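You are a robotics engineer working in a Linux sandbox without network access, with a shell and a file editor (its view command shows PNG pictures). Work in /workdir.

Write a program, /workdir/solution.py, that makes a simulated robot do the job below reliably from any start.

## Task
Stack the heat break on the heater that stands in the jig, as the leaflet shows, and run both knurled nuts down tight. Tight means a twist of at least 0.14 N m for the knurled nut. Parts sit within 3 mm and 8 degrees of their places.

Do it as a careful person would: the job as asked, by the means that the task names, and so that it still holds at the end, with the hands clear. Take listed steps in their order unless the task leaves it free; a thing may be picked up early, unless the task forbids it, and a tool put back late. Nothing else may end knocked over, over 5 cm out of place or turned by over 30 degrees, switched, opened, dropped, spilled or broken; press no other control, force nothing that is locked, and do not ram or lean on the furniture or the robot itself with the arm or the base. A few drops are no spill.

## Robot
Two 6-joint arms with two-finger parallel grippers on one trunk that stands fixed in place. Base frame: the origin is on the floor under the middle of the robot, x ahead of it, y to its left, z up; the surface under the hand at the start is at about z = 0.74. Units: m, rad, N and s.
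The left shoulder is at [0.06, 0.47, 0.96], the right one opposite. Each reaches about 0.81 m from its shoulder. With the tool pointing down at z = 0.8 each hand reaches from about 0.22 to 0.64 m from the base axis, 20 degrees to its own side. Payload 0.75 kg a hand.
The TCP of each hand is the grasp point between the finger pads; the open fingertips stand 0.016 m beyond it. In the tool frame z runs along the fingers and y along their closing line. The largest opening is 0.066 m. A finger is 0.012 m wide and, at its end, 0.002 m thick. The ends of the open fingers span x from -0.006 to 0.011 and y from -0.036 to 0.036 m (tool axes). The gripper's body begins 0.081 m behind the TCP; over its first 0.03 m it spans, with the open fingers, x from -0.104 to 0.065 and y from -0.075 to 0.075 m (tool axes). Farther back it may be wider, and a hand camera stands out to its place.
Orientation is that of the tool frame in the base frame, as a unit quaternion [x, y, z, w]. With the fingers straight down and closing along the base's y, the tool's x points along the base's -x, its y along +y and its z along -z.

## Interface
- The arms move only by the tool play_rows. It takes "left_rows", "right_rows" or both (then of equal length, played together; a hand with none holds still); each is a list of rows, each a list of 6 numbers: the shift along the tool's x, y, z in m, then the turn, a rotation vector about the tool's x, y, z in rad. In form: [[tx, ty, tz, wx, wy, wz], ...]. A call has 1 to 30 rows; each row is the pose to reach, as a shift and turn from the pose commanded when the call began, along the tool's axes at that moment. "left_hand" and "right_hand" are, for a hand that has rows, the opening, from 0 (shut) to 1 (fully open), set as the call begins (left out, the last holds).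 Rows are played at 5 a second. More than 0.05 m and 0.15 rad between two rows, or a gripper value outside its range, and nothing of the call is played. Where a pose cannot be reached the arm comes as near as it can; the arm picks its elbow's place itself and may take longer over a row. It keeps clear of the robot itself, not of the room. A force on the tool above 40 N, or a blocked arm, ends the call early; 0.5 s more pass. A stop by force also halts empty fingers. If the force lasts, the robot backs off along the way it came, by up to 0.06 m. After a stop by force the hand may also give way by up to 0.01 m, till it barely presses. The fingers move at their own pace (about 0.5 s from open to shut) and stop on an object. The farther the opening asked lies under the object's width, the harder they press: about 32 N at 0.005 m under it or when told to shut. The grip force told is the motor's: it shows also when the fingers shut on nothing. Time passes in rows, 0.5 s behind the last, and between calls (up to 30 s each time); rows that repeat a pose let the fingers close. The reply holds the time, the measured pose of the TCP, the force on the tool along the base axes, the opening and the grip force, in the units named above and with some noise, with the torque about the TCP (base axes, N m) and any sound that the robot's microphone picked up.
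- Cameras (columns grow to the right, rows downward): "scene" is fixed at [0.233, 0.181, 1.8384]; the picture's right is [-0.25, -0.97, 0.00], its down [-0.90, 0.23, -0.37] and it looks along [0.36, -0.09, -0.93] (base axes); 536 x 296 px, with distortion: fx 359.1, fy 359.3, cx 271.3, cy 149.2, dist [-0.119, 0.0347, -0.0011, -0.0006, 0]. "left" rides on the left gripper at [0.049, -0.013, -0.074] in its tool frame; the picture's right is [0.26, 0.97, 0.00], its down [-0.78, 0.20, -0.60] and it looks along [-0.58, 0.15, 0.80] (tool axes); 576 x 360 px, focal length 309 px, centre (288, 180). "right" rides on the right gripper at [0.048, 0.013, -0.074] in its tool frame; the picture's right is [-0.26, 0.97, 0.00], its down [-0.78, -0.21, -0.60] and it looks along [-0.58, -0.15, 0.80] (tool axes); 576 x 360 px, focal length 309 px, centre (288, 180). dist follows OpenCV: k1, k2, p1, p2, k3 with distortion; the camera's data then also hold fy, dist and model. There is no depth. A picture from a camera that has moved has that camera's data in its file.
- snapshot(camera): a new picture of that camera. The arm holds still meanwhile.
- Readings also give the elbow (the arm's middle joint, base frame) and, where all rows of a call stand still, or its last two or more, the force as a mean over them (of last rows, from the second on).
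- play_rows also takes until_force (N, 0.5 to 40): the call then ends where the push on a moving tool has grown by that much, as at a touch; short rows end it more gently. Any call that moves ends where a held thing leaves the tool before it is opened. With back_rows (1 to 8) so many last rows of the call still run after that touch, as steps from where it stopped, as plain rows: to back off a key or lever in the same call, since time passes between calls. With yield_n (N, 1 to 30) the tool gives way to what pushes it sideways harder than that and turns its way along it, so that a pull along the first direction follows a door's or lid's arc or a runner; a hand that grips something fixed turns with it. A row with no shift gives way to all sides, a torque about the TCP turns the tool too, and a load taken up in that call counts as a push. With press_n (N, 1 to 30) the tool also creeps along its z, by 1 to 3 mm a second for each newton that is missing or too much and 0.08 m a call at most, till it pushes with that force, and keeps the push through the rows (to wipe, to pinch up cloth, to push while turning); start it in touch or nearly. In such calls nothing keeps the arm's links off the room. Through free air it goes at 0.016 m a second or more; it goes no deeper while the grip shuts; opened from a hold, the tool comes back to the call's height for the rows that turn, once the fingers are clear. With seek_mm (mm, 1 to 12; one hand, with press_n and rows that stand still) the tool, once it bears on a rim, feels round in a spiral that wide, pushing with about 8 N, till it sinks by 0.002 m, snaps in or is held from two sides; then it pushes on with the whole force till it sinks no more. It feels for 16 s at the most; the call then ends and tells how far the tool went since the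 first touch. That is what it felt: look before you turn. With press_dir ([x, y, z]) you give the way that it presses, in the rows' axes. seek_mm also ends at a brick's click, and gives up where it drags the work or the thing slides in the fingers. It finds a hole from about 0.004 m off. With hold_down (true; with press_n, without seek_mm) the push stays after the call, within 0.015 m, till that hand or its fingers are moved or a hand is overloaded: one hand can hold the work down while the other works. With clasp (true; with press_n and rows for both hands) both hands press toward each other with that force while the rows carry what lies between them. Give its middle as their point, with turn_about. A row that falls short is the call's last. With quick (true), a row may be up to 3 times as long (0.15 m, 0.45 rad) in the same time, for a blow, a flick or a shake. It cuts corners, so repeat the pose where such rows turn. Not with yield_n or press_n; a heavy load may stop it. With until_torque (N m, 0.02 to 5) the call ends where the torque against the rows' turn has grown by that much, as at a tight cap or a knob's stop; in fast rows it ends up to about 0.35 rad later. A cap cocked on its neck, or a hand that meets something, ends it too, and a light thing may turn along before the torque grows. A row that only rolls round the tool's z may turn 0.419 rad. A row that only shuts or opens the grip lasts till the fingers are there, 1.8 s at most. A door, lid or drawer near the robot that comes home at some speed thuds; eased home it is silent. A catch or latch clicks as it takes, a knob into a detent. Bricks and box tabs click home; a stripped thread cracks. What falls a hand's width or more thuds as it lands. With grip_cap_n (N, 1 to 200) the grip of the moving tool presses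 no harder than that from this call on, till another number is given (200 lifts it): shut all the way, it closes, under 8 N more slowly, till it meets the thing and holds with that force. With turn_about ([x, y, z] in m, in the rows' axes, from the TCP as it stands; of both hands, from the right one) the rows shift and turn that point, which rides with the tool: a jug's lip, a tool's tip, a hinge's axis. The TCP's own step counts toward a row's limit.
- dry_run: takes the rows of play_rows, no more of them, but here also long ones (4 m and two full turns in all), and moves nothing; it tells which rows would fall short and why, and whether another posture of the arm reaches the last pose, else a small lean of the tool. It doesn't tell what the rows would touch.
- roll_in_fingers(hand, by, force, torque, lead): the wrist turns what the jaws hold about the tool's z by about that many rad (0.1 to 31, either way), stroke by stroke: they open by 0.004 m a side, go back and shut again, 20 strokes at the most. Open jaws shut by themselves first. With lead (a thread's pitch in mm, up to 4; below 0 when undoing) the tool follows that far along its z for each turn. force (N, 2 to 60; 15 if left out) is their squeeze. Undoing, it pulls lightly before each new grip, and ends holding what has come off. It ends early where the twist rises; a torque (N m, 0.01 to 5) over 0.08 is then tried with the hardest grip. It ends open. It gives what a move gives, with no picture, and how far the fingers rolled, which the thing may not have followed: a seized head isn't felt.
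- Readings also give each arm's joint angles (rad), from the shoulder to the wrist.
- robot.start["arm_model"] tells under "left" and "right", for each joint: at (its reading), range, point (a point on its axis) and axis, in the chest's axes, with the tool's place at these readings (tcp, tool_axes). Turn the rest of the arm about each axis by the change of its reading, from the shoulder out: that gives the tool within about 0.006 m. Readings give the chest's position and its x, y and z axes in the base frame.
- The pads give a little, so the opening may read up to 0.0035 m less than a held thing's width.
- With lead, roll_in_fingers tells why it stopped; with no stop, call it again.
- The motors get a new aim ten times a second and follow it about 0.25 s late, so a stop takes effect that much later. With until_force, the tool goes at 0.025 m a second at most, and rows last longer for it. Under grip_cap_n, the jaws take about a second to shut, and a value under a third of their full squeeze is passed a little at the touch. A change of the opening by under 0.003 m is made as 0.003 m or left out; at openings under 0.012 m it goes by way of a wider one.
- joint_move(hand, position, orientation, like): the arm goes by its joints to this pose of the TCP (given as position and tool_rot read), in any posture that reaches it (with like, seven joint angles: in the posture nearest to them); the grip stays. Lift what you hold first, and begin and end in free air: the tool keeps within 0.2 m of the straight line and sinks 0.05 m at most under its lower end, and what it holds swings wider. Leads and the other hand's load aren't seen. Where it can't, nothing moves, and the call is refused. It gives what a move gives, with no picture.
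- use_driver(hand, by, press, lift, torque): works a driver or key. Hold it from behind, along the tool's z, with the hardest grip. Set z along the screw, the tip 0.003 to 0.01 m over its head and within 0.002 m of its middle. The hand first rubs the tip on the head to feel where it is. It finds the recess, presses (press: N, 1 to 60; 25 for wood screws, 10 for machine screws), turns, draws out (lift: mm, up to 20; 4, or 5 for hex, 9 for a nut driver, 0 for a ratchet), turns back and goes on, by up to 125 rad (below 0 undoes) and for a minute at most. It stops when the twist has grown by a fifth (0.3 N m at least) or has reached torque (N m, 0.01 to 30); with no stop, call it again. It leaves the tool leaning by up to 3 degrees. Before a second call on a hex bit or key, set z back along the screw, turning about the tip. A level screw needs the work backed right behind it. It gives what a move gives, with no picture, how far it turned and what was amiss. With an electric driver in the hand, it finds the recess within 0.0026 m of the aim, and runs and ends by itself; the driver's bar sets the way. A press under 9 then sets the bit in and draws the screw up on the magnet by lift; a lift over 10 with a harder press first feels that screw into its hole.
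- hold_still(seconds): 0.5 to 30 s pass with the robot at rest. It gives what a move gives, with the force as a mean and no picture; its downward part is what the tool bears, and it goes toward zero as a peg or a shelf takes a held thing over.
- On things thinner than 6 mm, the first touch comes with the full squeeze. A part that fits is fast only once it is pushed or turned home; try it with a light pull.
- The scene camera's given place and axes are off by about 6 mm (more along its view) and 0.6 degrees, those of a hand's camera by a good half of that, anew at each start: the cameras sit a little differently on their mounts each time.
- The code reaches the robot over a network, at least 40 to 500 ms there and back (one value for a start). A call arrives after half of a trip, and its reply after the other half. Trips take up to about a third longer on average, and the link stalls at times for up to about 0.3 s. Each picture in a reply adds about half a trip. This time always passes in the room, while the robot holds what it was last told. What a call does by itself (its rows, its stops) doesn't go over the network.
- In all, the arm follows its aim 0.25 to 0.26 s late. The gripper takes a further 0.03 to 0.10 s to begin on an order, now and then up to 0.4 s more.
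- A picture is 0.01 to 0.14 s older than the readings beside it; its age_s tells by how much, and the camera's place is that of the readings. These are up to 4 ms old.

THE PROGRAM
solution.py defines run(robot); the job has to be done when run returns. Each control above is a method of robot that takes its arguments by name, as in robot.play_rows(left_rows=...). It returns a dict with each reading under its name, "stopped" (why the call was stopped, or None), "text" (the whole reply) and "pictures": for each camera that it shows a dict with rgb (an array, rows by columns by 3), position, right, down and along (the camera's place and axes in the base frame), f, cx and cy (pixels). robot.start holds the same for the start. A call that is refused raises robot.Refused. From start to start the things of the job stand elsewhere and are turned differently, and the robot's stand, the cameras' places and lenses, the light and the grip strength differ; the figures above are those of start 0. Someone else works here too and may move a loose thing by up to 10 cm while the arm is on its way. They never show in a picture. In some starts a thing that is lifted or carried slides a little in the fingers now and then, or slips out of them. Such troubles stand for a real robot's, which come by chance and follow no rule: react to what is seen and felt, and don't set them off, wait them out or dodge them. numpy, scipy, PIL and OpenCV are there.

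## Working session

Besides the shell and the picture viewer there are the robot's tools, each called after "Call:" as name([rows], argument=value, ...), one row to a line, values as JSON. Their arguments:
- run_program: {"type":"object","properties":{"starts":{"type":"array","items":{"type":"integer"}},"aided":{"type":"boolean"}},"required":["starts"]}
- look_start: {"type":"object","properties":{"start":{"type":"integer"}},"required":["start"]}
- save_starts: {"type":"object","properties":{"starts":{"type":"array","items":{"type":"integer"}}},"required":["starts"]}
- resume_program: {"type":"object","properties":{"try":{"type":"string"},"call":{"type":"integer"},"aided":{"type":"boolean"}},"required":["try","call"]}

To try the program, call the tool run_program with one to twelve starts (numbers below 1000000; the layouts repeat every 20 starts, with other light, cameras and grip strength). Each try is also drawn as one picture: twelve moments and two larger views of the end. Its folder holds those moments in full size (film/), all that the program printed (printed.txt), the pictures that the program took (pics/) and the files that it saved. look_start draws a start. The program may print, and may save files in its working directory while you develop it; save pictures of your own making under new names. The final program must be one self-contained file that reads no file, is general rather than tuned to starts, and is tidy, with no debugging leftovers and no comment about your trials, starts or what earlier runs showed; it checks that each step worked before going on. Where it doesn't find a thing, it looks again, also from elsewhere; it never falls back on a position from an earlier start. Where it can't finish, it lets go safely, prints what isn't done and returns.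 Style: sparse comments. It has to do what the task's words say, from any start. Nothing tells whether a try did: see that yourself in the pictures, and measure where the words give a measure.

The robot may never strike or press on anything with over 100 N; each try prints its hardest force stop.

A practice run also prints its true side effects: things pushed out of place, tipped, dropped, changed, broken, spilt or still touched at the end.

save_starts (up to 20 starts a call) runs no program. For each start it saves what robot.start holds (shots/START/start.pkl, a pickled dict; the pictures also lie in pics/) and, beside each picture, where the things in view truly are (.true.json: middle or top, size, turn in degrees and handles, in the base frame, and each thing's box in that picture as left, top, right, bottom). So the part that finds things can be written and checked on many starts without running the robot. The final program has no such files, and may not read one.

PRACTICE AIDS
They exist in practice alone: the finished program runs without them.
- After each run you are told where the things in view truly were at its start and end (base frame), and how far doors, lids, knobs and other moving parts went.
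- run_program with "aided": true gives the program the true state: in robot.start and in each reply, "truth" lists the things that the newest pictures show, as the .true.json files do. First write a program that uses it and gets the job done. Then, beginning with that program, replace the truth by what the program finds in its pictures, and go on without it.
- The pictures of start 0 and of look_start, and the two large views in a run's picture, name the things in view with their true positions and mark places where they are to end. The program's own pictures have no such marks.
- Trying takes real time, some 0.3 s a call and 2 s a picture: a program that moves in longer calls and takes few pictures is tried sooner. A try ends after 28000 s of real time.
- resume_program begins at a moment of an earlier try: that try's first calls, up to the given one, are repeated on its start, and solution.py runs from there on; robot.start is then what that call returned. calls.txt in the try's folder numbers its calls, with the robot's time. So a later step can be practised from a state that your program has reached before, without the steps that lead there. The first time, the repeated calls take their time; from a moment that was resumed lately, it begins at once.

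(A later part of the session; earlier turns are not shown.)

```bash
cd /workdir && cat src/a_head.py src/b_solids.py src/c_kit.py
```

```text
"""Stack the heat break on the heater in the jig and run both knurled nuts down tight.

The heater is only within reach of a tilted hand, so every part is taken and set with the tool tilted.
Parts and cameras are located by fitting edge models to the pictures; the idle hand's camera watches from the side.
"""
from copy import copy

import cv2
import numpy as np
from scipy.spatial import ConvexHull
from scipy.spatial.transform import Rotation

MM = 0.001
DEG = np.pi / 180
UP = np.array([0.0, 0.0, 1.0])


def rot(vector):
    return Rotation.from_rotvec(vector).as_matrix()


def rotvec(matrix):
    return Rotation.from_matrix(matrix).as_rotvec()


def unit(v):
    return v / np.maximum(np.linalg.norm(v, axis=-1, keepdims=True), 1e-12)


def level(angle):
    return np.array([np.cos(angle), np.sin(angle), 0.0])


def bearing(v):
    return float(np.arctan2(v[1], v[0]))


def wrap(angle, period=2 * np.pi):
    return (angle + period / 2) % period - period / 2


def flat(v):
    return float(np.hypot(v[0], v[1]))


class Pose:
    def __init__(self, p=(0, 0, 0), R=None):
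        self.p = np.array(p, float)
        self.R = np.eye(3) if R is None else R

    def __matmul__(self, other):
        return Pose(self.p + self.R @ other.p, self.R @ other.R)

    def __call__(self, points):
        return np.asarray(points) @ self.R.T + self.p

    def __add__(self, twist):
        return Pose(self.p + twist[:3], rot(twist[3:]) @ self.R if len(twist) == 6 else self.R)

    def __sub__(self, other):
        return np.r_[self.p - other.p, rotvec(self.R @ other.R.T)]

    def inv(self):
        return Pose(-self.R.T @ self.p, self.R.T)

    @property
    def yaw(self):
        return float(np.arctan2(self.R[1, 0] - self.R[0, 1], self.R[0, 0] + self.R[1, 1]))

    @property
    def lean(self):
        return float(np.arccos(np.clip(self.R[2, 2], -1, 1)))


def upright(p, yaw=0.0):
    return Pose(p, rot(UP * yaw))


# ---------------------------------------------------------------- solids and their edges

def circle(centre, radius, z, spacing, squareness=0.0):
    n = int(np.clip(2 * np.pi * radius / spacing, 8, 120))
    a = (np.arange(n) + 0.5) * 2 * np.pi / n

    def at(a):
        r = radius - squareness * np.sin(2 * a) ** 2
        return np.c_[centre[0] + r * np.cos(a), centre[1] + r * np.sin(a), np.full(n, z)]
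    return at(a), unit(at(a + 1e-3) - at(a - 1e-3))


def segment(a, b, spacing):
    n = int(np.clip(np.linalg.norm(b - a) / spacing, 1, 60))
    return a + np.outer((np.arange(n) + 0.5) / n, b - a), np.tile(unit(b - a), (n, 1))


class Tube:
    """An upright cylinder (mm), optionally bored, bevelled, tapered or flattened between its four holes."""

    def __init__(self, r, z0, z1, bore=0.0, at=(0, 0), taper=(0, 0), squareness=0.0, holes=0.0, bevel=0.0):
        self.r, self.z0, self.z1, self.bore = r * MM, z0 * MM, z1 * MM, bore * MM
        self.at, self.taper = np.array(at) * MM, np.array(taper) * MM
        self.squareness, self.holes, self.bevel = squareness * MM, holes * MM, bevel * MM

    def moved(self, shift):
        tube = copy(self)
        tube.at, tube.z0, tube.z1 = self.at + shift[:2], self.z0 + shift[2], self.z1 + shift[2]
        return tube

    def cloud(self):
        heights = np.linspace(self.z0, self.z1, 2 + int((self.z1 - self.z0) / (5 * MM)))
        return np.vstack([circle(self.at, self.r, z, 4 * MM)[0] for z in heights])

    def edges(self, eye, spacing):
        r_top, shoulder = self.r - self.taper[0], self.z1 - self.taper[1]
        away = eye[:2] - self.at
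        out = [circle(self.at, r_top - 0.4 * self.bevel, self.z1, spacing, self.squareness),
               circle(self.at, self.r - 0.4 * self.bevel, self.z0 + 0.5 * self.bevel, spacing, self.squareness)]
        rim = out[0][0]
        rim[:, 2] -= 0.5 * self.bevel * (1 + unit(rim[:, :2] - self.at) @ unit(away))
        if self.bore:
            out += [circle(self.at, self.bore, z, spacing) for z in (self.z0, self.z1)]
        if self.holes:
            face = self.z1 if eye[2] > self.z0 else self.z0
            out += [circle(STUD_CIRCLE * MM * level(k * np.pi / 2), self.holes, face, spacing / 2) for k in range(4)]
        if flat(away) > 1.05 * self.r and self.z1 - self.z0 > 4 * MM:
            axis = np.r_[self.at, 0]
            for side in (-1, 1):
                e = level(bearing(away) + side * np.arccos(self.r / flat(away)))
                knee = axis + self.r * e + shoulder * UP
                out.append(segment(axis + self.r * e + self.z0 * UP, knee, spacing))
                if self.taper[1]:
                    out.append(segment(knee, axis + r_top * e + self.z1 * UP, spacing))
        return out

    def hides(self, points, eye):
        skin = 0.12 * MM
        o, d = points[:, :2] - self.at, eye - points
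        dz = np.where(np.abs(d[:, 2]) < 1e-9, 1e-9, d[:, 2])
        ta, tb = (self.z0 + skin - points[:, 2]) / dz, (self.z1 - self.taper[1] * 0.7 - skin - points[:, 2]) / dz
        a = np.maximum((d[:, :2] ** 2).sum(1), 1e-12)
        mid = -(o * d[:, :2]).sum(1) / a
        miss = (o ** 2).sum(1) - a * mid ** 2

        def half_chord(r):
            return np.sqrt(np.maximum(r * r - miss, 0) / a)
        outer = half_chord(self.r - self.squareness / 2 - skin)
        lo = np.maximum(np.maximum(np.minimum(ta, tb), mid - outer), 0)
        hi = np.minimum(np.minimum(np.maximum(ta, tb), mid + outer), 1)
        inner = half_chord(self.bore + skin if self.bore else 0.0)
        return (hi > lo) & ((lo < mid - inner) | (hi > mid + inner))


class Hull:
    """A convex solid (mm) that only hides things."""

    def __init__(self, corners):
        self.corners = np.array(corners, float) * MM
        self.planes = np.unique(ConvexHull(self.corners).equations.round(8), axis=0)

    def edges(self, eye, spacing):
        return []

    def distance(self, points):
        return (points @ self.planes[:, :3].T + self.planes[:, 3]).max(1).min()

    def hides(self, points, eye):
        height = points @ self.planes[:, :3].T + self.planes[:, 3] + 0.12 * MM
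        climb = (eye - points) @ self.planes[:, :3].T
        climb[np.abs(climb) < 1e-12] = 1e-12
        t = -height / climb
        return np.where(climb > 0, t, 1).min(1, initial=1) > np.where(climb < 0, t, 0).max(1, initial=0)


class Box(Hull):
    def __init__(self, xs, ys, zs, drawn=True):
        super().__init__([(x, y, z) for x in xs for y in ys for z in zs])
        self.drawn = drawn

    def cloud(self):
        spans = [np.linspace(a, b, 2 + int((b - a) / (12 * MM))) for a, b in zip(self.corners[0], self.corners[-1])]
        return np.stack(np.meshgrid(*spans), -1).reshape(-1, 3)

    def edges(self, eye, spacing):
        c = self.corners
        return [segment(c[i], c[i | bit], 2 * spacing)
                for i in range(8) for bit in (1, 2, 4) if self.drawn and not i & bit]


class Body:
    def __init__(self, solids, pose):
        self.solids, self.pose = solids, pose

    def cloud(self):
        return self.pose(np.vstack([solid.cloud() for solid in self.solids]))

    def edges(self, eye, spacing):
        local = self.pose.inv()(eye)
        found = [e for solid in self.solids for e in solid.edges(local, spacing)]
        return np.vstack([e[0] for e in found]), np.vstack([e[1] for e in found])

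    def hides(self, points, eye):
        back = self.pose.inv()
        points, eye = back(points), back(eye)
        return np.any([solid.hides(points, eye) for solid in self.solids], axis=0)


# ---------------------------------------------------------------- the kit and the gripper (mm)

TABLE_TOP, BOARD_TOP = 740 * MM, 750 * MM
STAND_HEIGHT = 12
RING_STANDS = [(75, 220), (75, 130), (75, -130)]
WASHER_STANDS = [(-15, -120), (-70, -120)]
BOARD = ([Box((-165, 165), (-280, 280), (-10, 0)), Box((-14, 34), (-47.8, 47.8), (12, 105.8)),
          Box((-26, 34), (-70, 70), (0, 12.5), drawn=False)]
         + [tube for at in RING_STANDS for tube in (Tube(19, 0, STAND_HEIGHT, at=at), Tube(13.5, 12, 16, at=at))]
         + [Tube(4, 0, STAND_HEIGHT, at=at) for at in WASHER_STANDS])
HEATER_IN_JIG = Pose(np.array([10, 0, 152.2]) * MM)

STUD_CIRCLE = 22.5
LONG_STUDS = [Tube(1.9, 0, 43.9, at=(0, s * STUD_CIRCLE), taper=(0.85, 1.2)) for s in (-1, 1)]
SHORT_STUDS = [Tube(1.75, 0, 28.8, at=(s * STUD_CIRCLE, 0), taper=(1.0, 1.5)) for s in (1, -1)]
TERMINALS = [Tube(1.3, 0, 21.9, at=(s * 7.5, 0), taper=(0.75, 1.1)) for s in (1, -1)]
PINS = LONG_STUDS + SHORT_STUDS + TERMINALS
HEATER = [Tube(31.1, -3, 0), Box((-18, 18), (-31, 31), (-46, -3), drawn=False)] + PINS

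FINGER_END = [(x, y, 15.5) for x in (-0.8, 9.2) for y in (0, 3)] + [(x, y, -30) for x in (-17, 17) for y in (3, 27)]
FINGER_ROOT = [(x, y, z) for x, z in ((-17, -28), (17, -28), (28, -38), (-30, -80), (30, -80)) for y in (3, 33)]
FINGERS = {s: [Hull(np.array(c) * [1, s, 1]) for c in (FINGER_END, FINGER_ROOT)] for s in (1, -1)}
PALM = [Box((-104, 65), (-75, 75), (-200, -81), drawn=False)]
PINCH = np.array([4, 0, 11]) * MM
FULL_GAP = 66 * MM


class Kind:
    def __init__(self, name, solids, colour, grip_height, stands=()):
        self.name, self.solids, self.colour, self.stands = name, solids, colour, stands
        self.grip_height = grip_height * MM
        self.radius, self.height = solids[0].r, solids[0].z1
        self.width = 2 * (self.radius - solids[0].squareness)
        self.is_ring = bool(solids[0].holes)


SLEEVE = Kind("red sleeve", [Tube(4.7, 0, 24.5, 1.8)], "red", 20)
BROWN_RING = Kind("brown fibre ring", [Tube(28.5, 0, 1.8, 15.9, squareness=1.55, holes=2.45)], "orange", 1, RING_STANDS)
SPACER = Kind("ceramic spacer", [Tube(6.1, 0, 13.8, 2.15, bevel=0.3)], "pale", 10)
STEEL_RING = Kind("steel backing ring", [Tube(28.5, 0, 1.8, 15.9, holes=2.45)], "pale", 1, RING_STANDS)
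BLACK_RING = Kind("black fibre ring", [Tube(28.5, 0, 1.8, 15.9, squareness=1.55, holes=2.45)], "black", 1, RING_STANDS)
COLLAR = Kind("black collar", [Tube(28.5, 0, 12, 15.9, holes=2.45)], "black", 10)
WASHER = Kind("washer", [Tube(8, 0, 1.9, 2.15, bevel=0.5)], "pale", 1, WASHER_STANDS)
NUT = Kind("knurled nut", [Tube(10, 3, 12.9, 1.9, bevel=0.7), Tube(6, 0, 3.1)], "brass", 11)
```

```bash
cd /workdir && cat src/d_vision.py
```

```text
# ---------------------------------------------------------------- pictures

def spread(mm, degrees=0.0):
    return np.r_[np.broadcast_to(mm, 3) * MM, np.broadcast_to(degrees, 3) * DEG]


class View:
    """A picture, the pose of its camera and the bodies that may hide one another in it."""

    def __init__(self, picture, pose=None, bodies=()):
        self.rgb = np.asarray(picture["rgb"], np.float32)
        r, g, b = cv2.split(self.rgb)
        self.tones = cv2.merge([0.3 * r + 0.55 * g + 0.15 * b, 0.9 * (r - g), 0.9 * ((r + g) / 2 - b)])
        self.f, self.centre = picture["f"], np.array([picture["cx"], picture["cy"]]) - 0.5
        self.radial = np.asarray(picture.get("dist", (0, 0)))[:2]
        self.size = np.array(self.rgb.shape[1::-1])
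        axes = np.array([picture["right"], picture["down"], picture["along"]]).T
        self.pose = pose or Pose(picture["position"], rot(rotvec(axes)))
        self.bodies = list(bodies)

    def project(self, points):
        c = self.pose.inv()(points)
        xy = np.clip(c[..., :2] / np.maximum(c[..., 2:], 1e-6), -3, 3)
        if self.radial.any():
            r2 = (xy ** 2).sum(-1, keepdims=True)
            xy = xy * (1 + self.radial[0] * r2 + self.radial[1] * r2 ** 2)
        return self.f * xy + self.centre

    def inside(self, uv):
        return np.all((uv > 3) & (uv < self.size - 4), axis=-1)

    def sees(self, points, also=()):
        seen = self.inside(self.project(points))
        for body in self.bodies + [b for b in also if b not in self.bodies]:
            if seen.any():
                seen[seen] = ~body.hides(points[seen], self.pose.p)
        return seen

    def scale(self, point):
        return self.f / np.linalg.norm(self.pose.p - point)

    def outline(self, body):
        points, tangents = body.edges(self.pose.p, 2.5 / self.scale(body.pose.p))
        seen = self.sees(body.pose(points), [body])
        return points[seen], tangents[seen]

    def trace(self, pose, points, tangents):
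        uv = self.project(pose(points))
        along = unit(self.project(pose(points + 1e-5 * tangents)) - uv)
        return uv, along[:, ::-1] * [1, -1]

    def crossings(self, uv, normal, reach):
        """Offsets and strengths of the edges that cross each normal."""
        s = np.arange(-reach - 1.25, reach + 1.3, 0.5)
        along = normal[:, None, ::-1] * [1, -1]
        line = uv[:, None] + s[:, None] * normal[:, None]
        profile = np.mean([sample(self.tones, line + k * along) for k in (-1.2, 0, 1.2)], axis=0)
        step = np.linalg.norm(profile[:, 3:] - profile[:, :-3], axis=2)
        a, b, c = step[:, :-2], step[:, 1:-1], step[:, 2:]
        peak = (b > a) & (b >= c) & (b > 4)
        offset = s[1:-4] + 0.75 + 0.25 * (c - a) / np.maximum(2 * b - a - c, 1e-6) * peak
        rival = np.maximum(cv2.dilate(b, np.ones((1, 11))), 1e-6)
        return offset, peak * b / (b + 15) * np.minimum(1, 1.5 * b / rival) ** 2


def sample(image, uv):
    uv = uv.astype(np.float32)
    return cv2.remap(image, uv[..., 0], uv[..., 1], cv2.INTER_LINEAR, borderMode=cv2.BORDER_REPLICATE)


def grain(tones, blur):
    """The direction of the edge at each pixel as a doubled angle, fading where there is no contrast."""
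    smooth = cv2.GaussianBlur(tones, (0, 0), blur)
    gx, gy = cv2.Sobel(smooth, -1, 1, 0) / 8, cv2.Sobel(smooth, -1, 0, 1) / 8
    xx, xy, yy = (gx * gx).sum(2), (gx * gy).sum(2), (gy * gy).sum(2)
    power = xx + yy
    power = 0.6 * power + 0.4 * cv2.dilate(power, np.ones((5, 5))) + 6 / blur ** 2
    return cv2.merge([(xx - yy) / power, 2 * xy / power])


def doubled(normal):
    return np.stack([normal[..., 0] ** 2 - normal[..., 1] ** 2, 2 * normal[..., 0] * normal[..., 1]], -1)


def best_shift(view, bodies, reach, rolls=(0.0,)):
    """The shift and roll in the picture that lay the bodies' outlines best on its edges."""
    traces = [view.trace(body.pose, *view.outline(body)) for body in bodies]
    uv, normal = (np.vstack(t) for t in zip(*traces))
    if not len(uv):
        return np.zeros(2), 0.0
    step = 1 if reach < 20 else 2
    field = cv2.copyMakeBorder(grain(view.tones, step)[1:-1, 1:-1], 1, 1, 1, 1, cv2.BORDER_CONSTANT)
    span = np.arange(-int(reach), int(reach) + 1, step)
    shifts = np.stack(np.meshgrid(span, span), -1).reshape(-1, 1, 2)
    every = 1 + len(uv) // 500
    uv, wanted = uv[::every] - view.centre, doubled(normal[::every])
    scores = np.array([(sample(field, uv @ rot(UP * roll)[:2, :2].T + view.centre + shifts) * wanted).sum(2).mean(1)
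                       for roll in rolls]) - 0.04 * (shifts ** 2).sum((1, 2)) / reach ** 2
    i, k = np.unravel_index(scores.argmax(), scores.shape)
    return shifts[k, 0], rolls[i]


def aim_camera(view, bodies, reach, rolls=(0.0,)):
    (du, dv), roll = best_shift(view, bodies, reach, rolls)
    view.pose = view.pose @ Pose(R=rot([dv / view.f, -du / view.f, -roll]))


def aim_body(view, body, reach):
    scale = view.scale(body.pose.p)
    shift, _ = best_shift(view, [body], reach * scale)
    body.pose = body.pose + view.pose.R[:, :2] @ shift / scale


class Fit:
    """Moves cameras and bodies, each held to a prior (pose, spread), till the outlines lie on the pictures' edges."""

    def __init__(self, views, bodies, priors, widths=(2.5, 1.5, 1.0, 0.7)):
        self.priors = priors
        self.columns = {item: slice(6 * i, 6 * i + 6) for i, item in enumerate(priors)}
        self.stiffness = np.diag(1 / np.maximum(np.concatenate([s for _, s in priors.values()]), 1e-6) ** 2)
        self.matches = {}
        for width in widths:
            pairs = []
            for view in views:
                for body in bodies:
                    points, tangents = view.outline(body)
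                    self.matches[view, body] = np.zeros(0)
                    if len(points):
                        uv, normal = view.trace(body.pose, points, tangents)
                        pairs.append((view, body, points, uv, normal, *view.crossings(uv, normal, 2.5 * width + 2)))
            for _ in range(3):
                self.step(pairs, width)

    def step(self, pairs, width):
        self.information = np.zeros_like(self.stiffness)
        pull = self.stiffness @ np.concatenate([pose - item.pose for item, (pose, _) in self.priors.items()])
        for view, body, points, uv, normal, offsets, strengths in pairs:
            world = body.pose(points)
            misses = offsets - ((view.project(world) - uv) * normal).sum(1, keepdims=True)
            weights = strengths * np.exp(-0.5 * (misses / width) ** 2)
            chosen = np.arange(len(points)), weights.argmax(1)
            self.matches[view, body] = weights[chosen]
            c = view.pose.inv()(world)
            slope = (view.f / c[:, 2:] * np.c_[normal, -(normal * c[:, :2]).sum(1) / c[:, 2]]) @ view.pose.R.T
            J = np.zeros((len(points), len(pull)))
            for item, sign in ((body, 1), (view, -1)):
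                if item in self.columns:
                    J[:, self.columns[item]] = sign * np.c_[slope, np.cross(world - item.pose.p, slope)]
            weighted = J.T * weights[chosen] / (0.4 + 0.4 * width) ** 2
            self.information += weighted @ J
            pull += weighted @ misses[chosen]
        change = np.linalg.solve(self.information + self.stiffness, pull)
        for item, columns in self.columns.items():
            item.pose = item.pose + change[columns]

    def support(self, body, view=None):
        """The share of the body's visible outline that lies on an edge."""
        found = np.concatenate([m for (v, b), m in self.matches.items() if b is body and view in (v, None)])
        return float((found > 0.2).sum() / max(len(found), 12))



class Plan:
    """Lays pictures out on level planes, as seen from straight above, to search them for a body's outline."""

    def __init__(self, views, middle, reach, cell):
        self.views, self.cell, self.fields = views, cell, {}
        xs, ys = (m + np.arange(-r, r, cell) for m, r in zip(middle[:2], reach))
        self.grid = np.stack([*np.meshgrid(xs, ys), np.zeros((len(ys), len(xs)))], -1)

    def field(self, z):
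        z = round(z / (2 * self.cell)) * 2 * self.cell
        if z not in self.fields:
            size = self.grid.shape[1::-1]
            coarse = cv2.resize(self.grid, None, fx=0.2, fy=0.2) + UP * z
            total, count = 0.0, 0.7
            for view in self.views:
                seen = view.sees(coarse.reshape(-1, 3)).reshape(coarse.shape[:2])
                seen = cv2.resize(seen.astype(np.float32), size)[..., None]
                total = total + seen * grain(sample(view.tones, view.project(self.grid + UP * z)), 1.2)
                count = count + seen
            self.fields[z] = total / count
        return self.fields[z]

    def scores(self, body):
        """How well a body that stands over the origin would match at each point of the grid."""
        eye = body.pose.p + UP * 10
        points, tangents = body.edges(eye, self.cell)
        points, tangents = body.pose(points), tangents @ body.pose.R.T
        seen = ~body.hides(points, eye) & (np.abs(tangents[:, 2]) < 0.8)
        points, normals = points[seen], unit(tangents[seen, 1::-1] * [1, -1])
        cells = np.rint(points[:, :2] / self.cell).astype(int)
        half = np.abs(cells).max()
        kernel = np.zeros((2 * half + 1, 2 * half + 1, 2), np.float32)
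        np.add.at(kernel, (cells[:, 1] + half, cells[:, 0] + half), doubled(normals) / len(points))
        field = self.field(np.percentile(points[:, 2], 70))
        return sum(cv2.filter2D(field[..., i], -1, kernel[..., i], borderType=cv2.BORDER_CONSTANT) for i in range(2))

    def matches(self, solids, attitudes, count, allowed=True):
        scores = np.array([self.scores(Body(solids, attitude)) for attitude in attitudes])
        best = scores.max(0) * allowed
        rows, columns = np.nonzero((best == cv2.dilate(best, np.ones((15, 15)))) & (best > 0.05))
        order = np.argsort(-best[rows, columns])[:count]
        return [attitudes[scores[:, r, c].argmax()] + self.grid[r, c] for r, c in zip(rows[order], columns[order])]
```

```bash
cd /workdir && cat src/e_arm.py src/f_cell.py
```

```text
# ---------------------------------------------------------------- arms

UPPER_ARM, FOREARM, HAND_LENGTH = np.array([0.05955, 0, 0.3]), 0.3, 0.1998
FLANGE = np.array([[0, 0, 1.0], [0, 1, 0], [-1, 0, 0]])
JOINT_RANGE = np.array([[-3.0, -1.75, 0.42, -2.95, 0.12, -2.95], [3.0, 1.17, 3.0, 2.95, 2.14, 2.95]])
ERROR_SPREAD = np.r_[np.full(6, 0.03), spread((25, 25, 10), (0.7, 0.7, 2)), spread(4, 0.4)]


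class Trouble(Exception):
    pass


class Interrupted(Trouble):
    pass


def hand_axes(heading, tilt, roll=0.0):
    """Fingers tilted from straight down toward a heading; with no roll they close level, the camera below them."""
    return rot(UP * heading) @ rot([0, np.pi - tilt, 0]) @ rot(UP * roll)


def pinching(point, heading, tilt):
    axes = hand_axes(heading, tilt)
    return Pose(point - axes @ PINCH, axes)


class Lag:
    """Learns how far each joint comes to rest from its command, by its load and the way it last turned."""

    def __init__(self):
        self.weights = np.array([[0, 0, 5, 0], [0, 2.5, 4, 1.1], [0, 2, 4, 1],
                                 [0, 1, 3, 0], [0, 7, 2, 1], [0, 0, 4, 0]]) * MM
        self.doubt = np.tile(np.diag(np.array([4, 2, 3, 1]) * MM) ** 2, (6, 1, 1))

    @staticmethod
    def terms(load, way):
        return np.c_[np.ones(6), load, -way, -way * np.abs(load)]

    def expected(self, load, way):
        return (self.weights * self.terms(load, way)).sum(1)

    def learn(self, load, way, moved, lag):
        self.doubt += np.diag(np.array([2, 0, 1, 0]) * MM) ** 2 * min(1.0, 0.02 + np.abs(moved).max())
        for i, terms in enumerate(self.terms(load, way)):
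            surprise = lag[i] - self.weights[i] @ terms
            if way[i] * moved[i] > 0.002 or way[i] * surprise < 0:
                gain = self.doubt[i] @ terms / (terms @ self.doubt[i] @ terms + (0.0012 if i == 0 else 0.003) ** 2)
                self.weights[i] += gain * surprise
                self.doubt[i] -= np.outer(gain, terms @ self.doubt[i])


class Arm:
    def __init__(self, robot, side, on_reply):
        self.robot, self.side, self.on_reply = robot, side, on_reply
        model = robot.start["arm_model"][side]
        self.sign = model["axis"][0][2]
        self.shoulder = Pose(np.add(model["point"][1], robot.start["chest position"]).round(3))
        self.errors = np.zeros(18)
        self.sightings = []
        self.lag = Lag()
        self.command = None
        self.read(robot.start)
        self.mount = self.chain(self.q)[0].inv() @ View(robot.start["pictures"][side]).pose

    def chain(self, q, base=None):
        base = base or self.shoulder
        p, R, axes, points = base.p, base.R, [], []
        x, y = np.eye(3)[:2]
        for axis, angle, link in ((self.sign * UP, q[0], 0 * x), (y, q[1], UPPER_ARM), (y, q[2] - np.pi / 2, 0 * x),
                                  (self.sign * x, q[3], FOREARM * x), (y, q[4], 0 * x),
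                                  (self.sign * x, q[5], HAND_LENGTH * x)):
            axes.append(R @ axis)
            points.append(p)
            R = R @ rot(axis * angle)
            p = p + R @ link
        return Pose(p, R @ FLANGE), np.array(axes), np.array(points)

    def tool_at(self, q):
        return self.chain(q + self.errors[:6], self.shoulder + self.errors[6:12])[0]

    def joints_for(self, tool):
        """The joint readings that put the true tool at a pose, or None if it is out of reach."""
        local = (self.shoulder + self.errors[6:12]).inv() @ tool
        wrist = local.p - HAND_LENGTH * local.R[:, 2]
        upper, crook = np.linalg.norm(UPPER_ARM), np.arctan2(UPPER_ARM[0], UPPER_ARM[2])
        bend = np.arccos(np.clip((wrist @ wrist - upper ** 2 - FOREARM ** 2) / (2 * upper * FOREARM), -1, 1))
        lift = np.arctan2(flat(wrist), wrist[2]) - np.arctan2(FOREARM * np.sin(bend), upper + FOREARM * np.cos(bend))
        M = (rot(UP * bearing(wrist)) @ rot([0, lift + bend - np.pi / 2, 0])).T @ local.R @ FLANGE.T
        q = np.array([self.sign * bearing(wrist), lift - crook, bend + crook, self.sign * np.arctan2(M[1, 0], -M[2, 0]),
                      np.arccos(np.clip(M[0, 0], -1, 1)), self.sign * np.arctan2(M[0, 1], M[0, 2])]) - self.errors[:6]
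        return q if np.all((q > JOINT_RANGE[0]) & (q < JOINT_RANGE[1])) else None

    @property
    def tool(self):
        return self.tool_at(self.q)

    pose = tool

    @property
    def lens(self):
        return self.mount + self.errors[12:]

    @property
    def camera(self):
        return self.tool @ self.lens

    def toward(self, point):
        return bearing(point - self.shoulder.p)

    def hand(self, tool=None, gap=None):
        tool, gap = tool or self.tool, self.gap if gap is None else gap
        return [Body(FINGERS[s], tool @ Pose((0, s * gap / 2, 0))) for s in (1, -1)] + [Body(PALM, tool)]

    def clearance(self, tool, gap, points):
        return min(hull.distance(body.pose.inv()(points)) for body in self.hand(tool, gap) for hull in body.solids)

    def looking_at(self, point, distance, heading, tilt, roll=0.0):
        axes = hand_axes(heading, tilt, roll)
        return Pose(point - axes @ self.lens([0, 0, distance]), axes)

    def calibrate(self, camera, information):
        """Refit joint offsets, shoulder and camera mount to all camera poses found in pictures so far."""
        doubt = np.linalg.inv(information + np.eye(6)) + np.diag(spread(0.25, 0.06) ** 2)
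        self.sightings.append((self.q, camera, np.linalg.inv(doubt)))
        for _ in range(3):
            H, pull = np.diag(ERROR_SPREAD ** -2.0), -self.errors / ERROR_SPREAD ** 2
            base = self.shoulder + self.errors[6:12]
            for q, seen, weight in self.sightings:
                tool, axes, points = self.chain(q + self.errors[:6], base)
                expected = tool @ self.lens
                J = np.c_[np.r_[np.cross(axes, expected.p - points).T, axes.T], np.eye(6), np.kron(np.eye(2), tool.R)]
                J[:3, 9:12] = np.cross(np.eye(3), expected.p - base.p).T
                H += J.T @ weight @ J
                pull += J.T @ weight @ (seen - expected)
            self.errors = self.errors + np.linalg.solve(H, pull)

    def read(self, reply):
        q = np.delete(reply[self.side + "_joint angles"], 2)
        told = Pose(reply[self.side + "_position"], Rotation.from_quat(reply[self.side + "_tool_rot"]).as_matrix())
        pose, axes, points = self.chain(q)
        # The pose is told more finely than the joint angles are.
        noise = spread(0.1, 0.05)
        J = np.r_[np.cross(axes, pose.p - points).T, axes.T] / noise[:, None]
        self.q = q + np.linalg.solve(J.T @ J + np.eye(6) / 0.0006 ** 2, J.T @ ((told - pose) / noise))
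        self.gap = reply[self.side + "_finger_gap"]
        self.reply = reply

    def load(self, q):
        pose, axes, points = self.chain(q)
        weights = ((8, (points[1] + points[2]) / 2, 1), (8, (points[2] + points[4]) / 2, 2), (9, pose([-0.015, 0, -0.11]), 5))
        return sum(weight * (axes * np.cross(UP, at - points)).sum(1) * (np.arange(6) <= last) for weight, at, last in weights)

    def anchor(self):
        """Rows count from the commanded pose, which no reading tells: set it."""
        pose = self.chain(self.q - self.lag.expected(self.load(self.q), np.zeros(6)))[0]
        self.on_reply(self.robot.joint_move(hand=self.side, position=pose.p.tolist(),
                                            orientation=Rotation.from_matrix(pose.R).as_quat().tolist(),
                                            like=np.insert(self.q, 2, 0).tolist()))
        self.command = pose

    def play(self, poses, **options):
        while poses:
            rows = []
            for pose in poses[:30]:
                step = self.command.inv() @ pose
                if np.linalg.norm(rotvec(step.R)) > 2.4:
                    break
                rows.append(np.r_[step.p, rotvec(step.R)].round(7).tolist())
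            reply = self.robot.play_rows(**{self.side + "_rows": rows}, **options)
            self.command, poses = poses[len(rows) - 1], poses[len(rows):]
            self.on_reply(reply)
            if reply["stopped"] or "out of reach" in reply["text"]:
                self.command = None
                raise Interrupted(f"the {self.side} arm stopped: {reply['stopped'] or 'out of reach'}")

    def follow(self, path, free=True, **options):
        """Play a path of joint readings, each joint's command leading it by its expected lag."""
        if self.command is None:
            self.anchor()
        start = self.q
        path = np.array([start] + list(path))
        steps = np.diff(path, axis=0)
        ways = np.sign(steps) * (np.abs(steps).sum(0) > np.array([0.3, 0.8, 1, 2, 1.5, 4]) * MM)
        commands = [q - self.lag.expected(self.load(q), way) for q, way in zip(path, np.r_[ways[:1], ways])]
        self.play([self.chain(q)[0] for q in commands + commands[-1:]], **options)
        if free:
            self.lag.learn(self.load(self.q), ways[-1], self.q - start, self.q - commands[-1])

    def glide(self, tool, speed=0.1, straight=True, **options):
        """Go to a true pose, along a straight line or else by the joints, easing in and out."""
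        start, goal = self.tool, self.joints_for(tool)
        if goal is None:
            raise Trouble(f"the {self.side} arm cannot reach {tool.p.round(3)}")
        twist = tool - start
        seconds = max(np.linalg.norm(twist[:3]) / speed, np.abs(goal - self.q).max() / 0.7)
        for n in range(int(seconds * 5) + 2, 400):
            shares = np.interp(np.arange(1, n + 1) / n, [0, 0.12, 0.75, 0.9, 1], [0, 0.07, 0.87, 0.98, 1])
            path = [self.joints_for(start + twist * s) if straight else self.q + (goal - self.q) * s for s in shares]
            if any(q is None for q in path):
                return self.glide(tool, speed, False, **options)
            poses = [start] + [self.tool_at(q) for q in path]
            hops = np.array([b - a for a, b in zip(poses, poses[1:])]).reshape(-1, 2, 3)
            if np.all(np.linalg.norm(hops, axis=2) < [0.028, 0.095]):
                return self.follow(path, **options)

    def settle(self, tool, within=0.6 * MM, tries=4):
        for _ in range(tries):
            miss = tool(PINCH) - self.tool(PINCH)
            if flat(miss) < within and abs(miss[2]) < 1.5 * within:
                return True
            self.glide(tool, 0.04)
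        return False

    def grip(self, gap, force=200):
        if self.command is None:
            self.anchor()
        self.play([self.command] * (7 if gap == 0 else 3), grip_cap_n=force,
                  **{self.side + "_hand": float(min(gap / FULL_GAP, 1))})



# ---------------------------------------------------------------- what is where

class Part(Body):
    """A part of the kit, riding on the board, the heater or a hand."""

    def __init__(self, kind, pose, carrier):
        super().__init__(kind.solids, pose)
        self.kind = kind
        self.ride(carrier)

    def ride(self, carrier):
        self.carrier, self.offset = carrier, carrier.pose.inv() @ self.pose

    @property
    def middle(self):
        return self.pose(UP * self.kind.height / 2)


class Cell:
    def __init__(self, robot):
        self.robot = robot
        self.arms = [Arm(robot, side, self.read) for side in ("left", "right")]
        self.board, self.heater = Body(BOARD, Pose()), Body(HEATER, Pose())
        self.parts = []

    def read(self, reply):
        for arm in self.arms:
            arm.read(reply)
        self.update()

    def update(self):
        for part in self.parts:
            part.pose = part.carrier.pose @ part.offset

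    def on(self, carrier):
        return [part for part in self.parts if part.carrier is carrier]

    def other(self, arm):
        return self.arms[arm is self.arms[0]]

    def view(self, arm=None):
        name = arm.side if arm else "scene"
        picture = self.robot.snapshot(camera=name)["pictures"][name]
        hands = [body for a in self.arms for body in a.hand()[:2 if a is arm else 3]]
        return View(picture, arm and arm.camera, [self.board, self.heater] + self.parts + hands)

    def find_board(self, views):
        self.board.pose = self.heater.pose = Pose()
        attitudes = [upright(UP * BOARD_TOP, yaw) for yaw in np.arange(0, 180, 2) * DEG]
        fits = []
        for pose in Plan(views, (0.55, 0), (0.5, 0.7), 5 * MM).matches(BOARD[:1], attitudes, 3):
            for turn in (0, np.pi):
                board = Body(BOARD, pose @ Pose(R=rot(UP * turn)))
                fit = Fit(views, [board], {board: (board.pose, spread((20, 20, 2), (0.1, 0.1, 3)))})
                fits.append((fit.support(board), *board.pose.p[:2], board.pose.yaw))
        support, x, y, yaw = max(fits, default=np.zeros(4))
        self.board.pose = upright((x, y, BOARD_TOP), yaw)
        self.heater.pose = self.board.pose @ HEATER_IN_JIG
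        return support > 0.45

    def sight(self, arm):
        """Take a picture of the kit and learn from it where the arm's camera truly is."""
        view, kit = self.view(arm), [self.board, self.heater]
        reach, rolls = (24, 2) if arm.sightings else (70, 8)
        aim_camera(view, kit, reach, np.arange(-rolls, rolls + 1) * DEG)
        fit = Fit([view], kit, {view: (view.pose, spread(15, 4))}, (6, 4, 2.5, 1.5, 1, 0.7))
        if fit.support(self.board) < 0.6:
            return []
        arm.calibrate(view.pose, fit.information)
        return [view]
```

```bash
cd /workdir && cat dev/cell0.py dev/e8m.py dev/e9m.py
```

```text
TILT = 48 * DEG
class Part(Body):
    def __init__(s, kind, pose):
        super().__init__(kind.solids, pose); s.kind = kind; s.arm = None; s.grasp = None; s.seated = False
class Cell:
    def __init__(s, robot):
        s.robot = robot
        s.arms = [Arm(robot, side, s.read) for side in ('left', 'right')]
        s.board = Body(BOARD, Pose([.544, -.008, .75])); s.heater = Body(HEATER, s.board.pose @ HEATER_IN_JIG)
        P = lambda k, x, y, z=0: Part(k, s.board.pose @ Pose(np.array([x, y, z]) * MM))
        s.parts = [P(SLEEVE, -70, 225), P(SLEEVE, -15, 225), P(BROWN_RING, 75, 130, 12), P(SPACER, -70, 170), P(SPACER, -70, 120), P(SPACER, -15, 170), P(SPACER, -15, 120),
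                   P(STEEL_RING, 75, 220, 12), P(BLACK_RING, 75, -130, 12), P(COLLAR, 75, -220), P(WASHER, -70, -120, 12), P(WASHER, -15, -120, 12), P(NUT, -70, -185), P(NUT, -15, -185)]
    def read(s, r):
        for a in s.arms: a.read(r)
        for p in s.parts:
            if p.arm: p.pose = p.arm.tool @ p.grasp
    def view(s, a):
        r = s.robot.snapshot(camera=a.side)
        return View(r['pictures'][a.side], a.camera, [s.board, s.heater] + s.parts + [b for x in s.arms for b in x.hand()[:2 if x is a else 3]])
    def sight(s, a):
        v = s.view(a); B = [s.board, s.heater] + s.parts; p0 = v.pose
        n = len(a.sightings)
        aim_camera(v, B, 50 if n == 0 else 24, np.arange(-6, 7) * DEG if n == 0 else np.arange(-2, 3) * DEG)
        f = Fit([v], B, {v: (v.pose, spread(15, 4))}, (6, 4, 2.5, 1.5, 1, .7))
        d = v.pose - p0
        a.calibrate(v.pose, f.information)
        d2 = v.pose - a.camera
        say('sight', overlay(v, B, 'sight'), f.support(s.board), f.support(s.heater), d[:3] / MM, d[3:] / DEG, 'after', d2[:3] / MM, d2[3:] / DEG)
    def survey(s, a):
        own = s.board.pose([0, -a.sign * 0.17, 0]); H = s.heater.pose([0, 0, 0.015])
        for pt, d, h, t, r in ((s.board.pose([0, -a.sign * .08, 0]), .45, 0, 0, 0), (own, .3, 0, -5, 35), (own, .3, 0, -5, -35), (own, .36, 10, 25, 140), (H, .24, 10, 60, 130), (own, .4, 0, 0, 0), (H, .25, 0, 15, 0), (H, .18, 0, 38, 0), (own, .4, 0, 0, 0)):
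            T = a.looking_at(pt, d, a.toward(pt) + a.sign * h * DEG, t * DEG, a.sign * r * DEG)
            if a.joints_for(T) is None: say('skip', d, h, t, r); continue
            a.glide(T, 0.15, False); s.sight(a)
        say(a.errors / MM)
    def obstacles(s, but=None):
        return np.vstack([b.pose(b.edges(b.pose.p + [.3, 0, .3], 3 * MM)[0]) for b in [s.board, s.heater] + s.parts if b is not but])
    def other(s, a): return s.arms[a is s.arms[0]]
    def watch(s, a):
        H = s.heater.pose([0, 0, .03])
        T = a.looking_at(H, .2, a.toward(H) + a.sign * 22 * DEG, 30 * DEG)
        if np.linalg.norm(T.p - a.tool.p) > .01:
            if a.gap < .06: a.grip(FULL_GAP)
            a.glide(T, .15, False)
    def porch(s, a):
        H = s.heater.pose.p; h = a.toward(H)
        return pinching(H + UP * .09 - level(h + a.sign * 25 * DEG) * .11, h, TILT)
    def plan(s, part, a):
        pt = part.pose([0, 0, part.kind.grip_height]); obst = s.obstacles(part)
        gap = min(part.kind.width + 14 * MM, FULL_GAP); best = []
        for h in a.toward(pt) + np.arange(-60, 61, 4) * DEG:
            T = pinching(pt, h, TILT); path = [T + T.R[:, 2] * -d for d in (0, .02, .07)]
            qs = [a.joints_for(x) for x in path + [T + UP * .04]]
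            if any(q is None for q in qs): continue
            cl = min(a.clearance(x, gap, obst) for x in path)
            cost = max(0, 1 - cl / (10 * MM)) * 10 + max(0, .3 - min(q[4] for q in qs)) * 10 + abs(h - a.toward(s.heater.pose.p)) * .3
            if part.kind.is_ring: cost += abs(wrap(h - part.pose.yaw - 45 * DEG, 90 * DEG)) * 15
            best.append((cost, h, cl, min(q[4] for q in qs)))
        cost, h, cl, q5 = min(best); say('plan', part.kind.name, h / DEG, 'clear', cl / MM, 'q5', q5)
        return h, gap
    def measure(s, part, views, sp, tag, aim=0, widths=(4, 2.5, 1.5, 1, .7), anchors=None):
        p0 = part.pose; v0 = [v.pose for v in views]
        B = anchors if anchors is not None else [s.board] + [p for p in s.parts if p is not part]
        pri = {v: (v.pose, spread(.6, .12)) for v in views}
        if B: Fit(views, B, pri)
        if part.arm: p0 = part.pose = views[0].pose @ v0[0].inv() @ part.pose
        if aim:
            for v in views: aim_body(v, part, aim)
        f = Fit(views, B + [part], {**(pri if B else {}), part: (p0, sp)}, widths)
        d = part.pose - p0
        sd = np.sqrt(np.diag(np.linalg.inv(f.information + f.stiffness)))[f.columns[part]]
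        say(' ', tag, [overlay(v, B + [part], tag) for v in views], 'sup', np.array([f.support(part, v) for v in views]), 'd', d[:3] / MM, d[3:] / DEG, 'sd', sd[:3] / MM, sd[3:] / DEG, 'cam', *[(v.pose - x)[:3] / MM for v, x in zip(views, v0)])
        return f
    def tell(s, part):
        t = s.robot.truth
        if t:
            t = t['things'] if isinstance(t, dict) else t
            c = part.pose([0, 0, part.kind.height / 2]); x = min(t, key=lambda x: np.linalg.norm(np.array(x.get('centre', [0, 0, 0])) - c))
            say('    truth', x['name'], (np.array(x['centre']) - c) / MM, 'yaw', x['yaw'], 'tilt', x['tilt'], 'est lean', part.pose.lean / DEG, 'yaw', part.pose.yaw / DEG)
    def pick(s, part, a, force=15):
        h, gap = s.plan(part, a); k = part.kind
        grasp = lambda: pinching(part.pose([0, 0, k.grip_height]), h, TILT)
        a.glide(s.porch(a), .15, False)
        T = grasp(); look = T + T.R[:, 2] * -.07
        a.glide(look + UP * .06, .15, False, **{a.side + '_hand': 1.0}); a.glide(look, .1)
        s.measure(part, [s.view(a)], spread((1, 1, .1), (0, 0, 3 * k.is_ring)), 'look')
        T = grasp(); a.glide(T + T.R[:, 2] * -.012, .06, **{a.side + '_hand': gap / FULL_GAP}); a.settle(T, 1 * MM)
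        say('  at pick', (a.tool(PINCH) - T(PINCH)) / MM, (a.tool - T)[3:] / DEG)
        s.measure(part, [s.view(a)], spread((1, 1, .1), (0, 0, 3 * k.is_ring)), 'at')
        a.grip(0, force); say('  gap', a.gap / MM, a.reply[a.side + '_grip_force'], (a.tool(PINCH) - T(PINCH)) / MM)
        part.arm, part.grasp = a, a.tool.inv() @ part.pose
        a.glide(T + UP * .04, .05)
        s.measure(part, [s.view(a)], spread(1.5, 3 if k.is_ring else (.3, .3, 0)), 'lifted', anchors=[]); s.tell(part)
        part.grasp = a.tool.inv() @ part.pose
        a.glide(look + UP * .08, .15, False); a.glide(s.porch(a), .15, False)
    def stack(s): return [s.heater] + [p for p in s.parts if p.seated]
    def hold_at(s, part, pin, z, heading):
        """tool pose that holds the part upright with its foot at height z over the plate"""
        H = s.heater.pose; at = np.r_[pin.at if pin else (0, 0), z]
        T = H @ upright(at) @ part.grasp.inv()
        turn = heading - bearing(T.R[:, 2])
        if part.kind.is_ring: turn -= wrap(turn, np.pi / 2)
        return H @ upright(at, turn) @ part.grasp.inv()
    def inspect(s, part, tag, sp=1.5):
        a = part.arm
        f = s.measure(part, [s.view(a), s.view(s.other(a))], spread(sp, 3 if part.kind.is_ring else (.2, .2, 0)), tag, anchors=s.stack()); s.tell(part)
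        part.grasp = a.tool.inv() @ part.pose
    def off(s, part, pin):
        P = s.heater.pose.inv() @ part.pose
        return np.r_[(P.p - np.r_[pin.at if pin else (0, 0), 0]) / MM, P.lean / DEG, wrap(P.yaw, np.pi / 2) / DEG * part.kind.is_ring]
    def place(s, part, pin, seat):
        a = part.arm; k = part.kind; top = (pin or LONG_STUDS[0]).z1; obst = s.obstacles(part); gap = min(k.width + 7 * MM, FULL_GAP)
        best = []; h0 = a.toward(s.heater.pose.p)
        for dh in [0] if k.is_ring else np.arange(-24, 25, 6) * DEG:
            if a.joints_for(s.hold_at(part, pin, .06, h0 + dh) + level(h0) * .01) is None: continue
            z = top
            while z > seat + 1.4 * MM and min(a.clearance(s.hold_at(part, pin, z - MM, h0 + dh), g, obst) for g in (gap, k.width)) > 1.5 * MM: z -= MM
            best.append((z + abs(dh) * .008, z, h0 + dh))
        _, low, h = min(best); say('place', k.name, h / DEG, 'low', low / MM, 'top', top / MM)
        a.glide(s.hold_at(part, pin, .058, h), .12)
        a.glide(s.hold_at(part, pin, top + 7 * MM, h), .05)
        s.inspect(part, 'hover'); say('  off', s.off(part, pin))
        for i in range(6):
            a.glide(s.hold_at(part, pin, top + 3 * MM, h), .03); o = s.off(part, pin); say('  off', o)
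            if flat(o) < .5: break
        s.inspect(part, 'near', .7); say('  off', s.off(part, pin))
        if k is NUT: return h
        a.glide(s.hold_at(part, pin, max(top - 4 * MM, low), h), .01); say('  in', s.off(part, pin), np.array(a.reply[a.side + '_ft_force']))
        s.inspect(part, 'in', .7); say('  off', s.off(part, pin))
        a.glide(s.hold_at(part, pin, low, h), .02); say('  low', s.off(part, pin), np.array(a.reply[a.side + '_ft_force']))
        up = s.hold_at(part, pin, .065, h)
        part.arm = None; a.grip(gap)
        part.pose = s.heater.pose @ upright(np.r_[pin.at if pin else (0, 0), seat])
        a.glide(up, .05); a.glide(s.porch(a), .12)
        s.measure(part, [s.view(s.other(a))], spread((.5, .5, 1), (2, 2, 1 * k.is_ring)), 'seated', anchors=s.stack()); s.tell(part)
        part.seated = True
STEPS = [(0, TERMINALS[0], 0), (0, TERMINALS[1], 0), (0, None, 0), (0, LONG_STUDS[0], 2), (0, SHORT_STUDS[0], 2), (0, SHORT_STUDS[1], 2), (0, LONG_STUDS[1], 2), (0, None, 16),
         (1, None, 18), (1, None, 20), (1, LONG_STUDS[1], 32), (1, LONG_STUDS[0], 32), (1, LONG_STUDS[1], 34), (1, LONG_STUDS[0], 34)]
def main(robot):
    c = restore(robot)
    if not c:
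        c = Cell(robot)
        for a in c.arms: c.survey(a)
        checkpoint(c, 'surveyed')
    for part, (i, pin, seat) in list(zip(c.parts, STEPS))[:13]:
        if part.seated: continue
        a = c.arms[i]
        c.watch(c.other(a))
        c.pick(part, a); checkpoint(c, 'picked')
        c.place(part, pin, seat * MM); checkpoint(c, 'placed')
def swing(a, poses, **o):
    path = [a.joints_for(p) for p in poses]
    assert all(q is not None for q in path), 'reach'
    a.follow(path, **o)
def ft(a): return np.array(a.reply[a.side + '_ft_force']), np.array(a.reply[a.side + '_torque'])
def main(robot):
    c = restore(robot); L, R = c.arms; a = R
    part = c.parts[12]; pin = LONG_STUDS[1]; top = pin.z1
    h0 = a.toward(part.pose.p); w = 24 * DEG
    a.glide(c.hold_at(part, pin, top + 8 * MM, h0), .03)
    a.glide(c.hold_at(part, pin, top + 8 * MM, h0 + w), .03)
    c.inspect(part, 'hover')
    for i in range(6):
        a.glide(c.hold_at(part, pin, top + 3 * MM, h0 + w), .03); o = c.off(part, pin); say('  off', o)
        if flat(o) < .6: break
    for z in (-1, -4, -8):
        a.glide(c.hold_at(part, pin, top + z * MM, h0 + w), .01, free=False); say('in', z, c.off(part, pin), *ft(a))
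    say(a.reply['text'])
    c.inspect(part, 'in', .7); say('  off', c.off(part, pin)); checkpoint(c, 'on')
    for k in range(6):
        z = c.off(part, pin)[2] * MM
        swing(a, [c.hold_at(part, pin, z - 3 * MM, h) for h in np.linspace(h0 + w, h0 - w, 12)], free=False); say('swung', c.off(part, pin), *ft(a))
        c.inspect(part, 'swung', .7); say('  off', c.off(part, pin))
        z = c.off(part, pin)[2] * MM
        a.glide(a.tool + UP * 1e-5, free=False)
        part.arm = None; a.grip(28 * MM)
        swing(a, [c.hold_at(part, pin, z, h) for h in np.linspace(h0 - w, h0 + w, 12)])
        c.measure(part, [c.view(a), c.view(L)], spread(1, (3, 3, 0)), 'open', anchors=c.stack()); c.tell(part); say('  off', c.off(part, pin))
        a.grip(0, 15); part.arm = a; part.grasp = a.tool.inv() @ part.pose; checkpoint(c, 'regrip')
```

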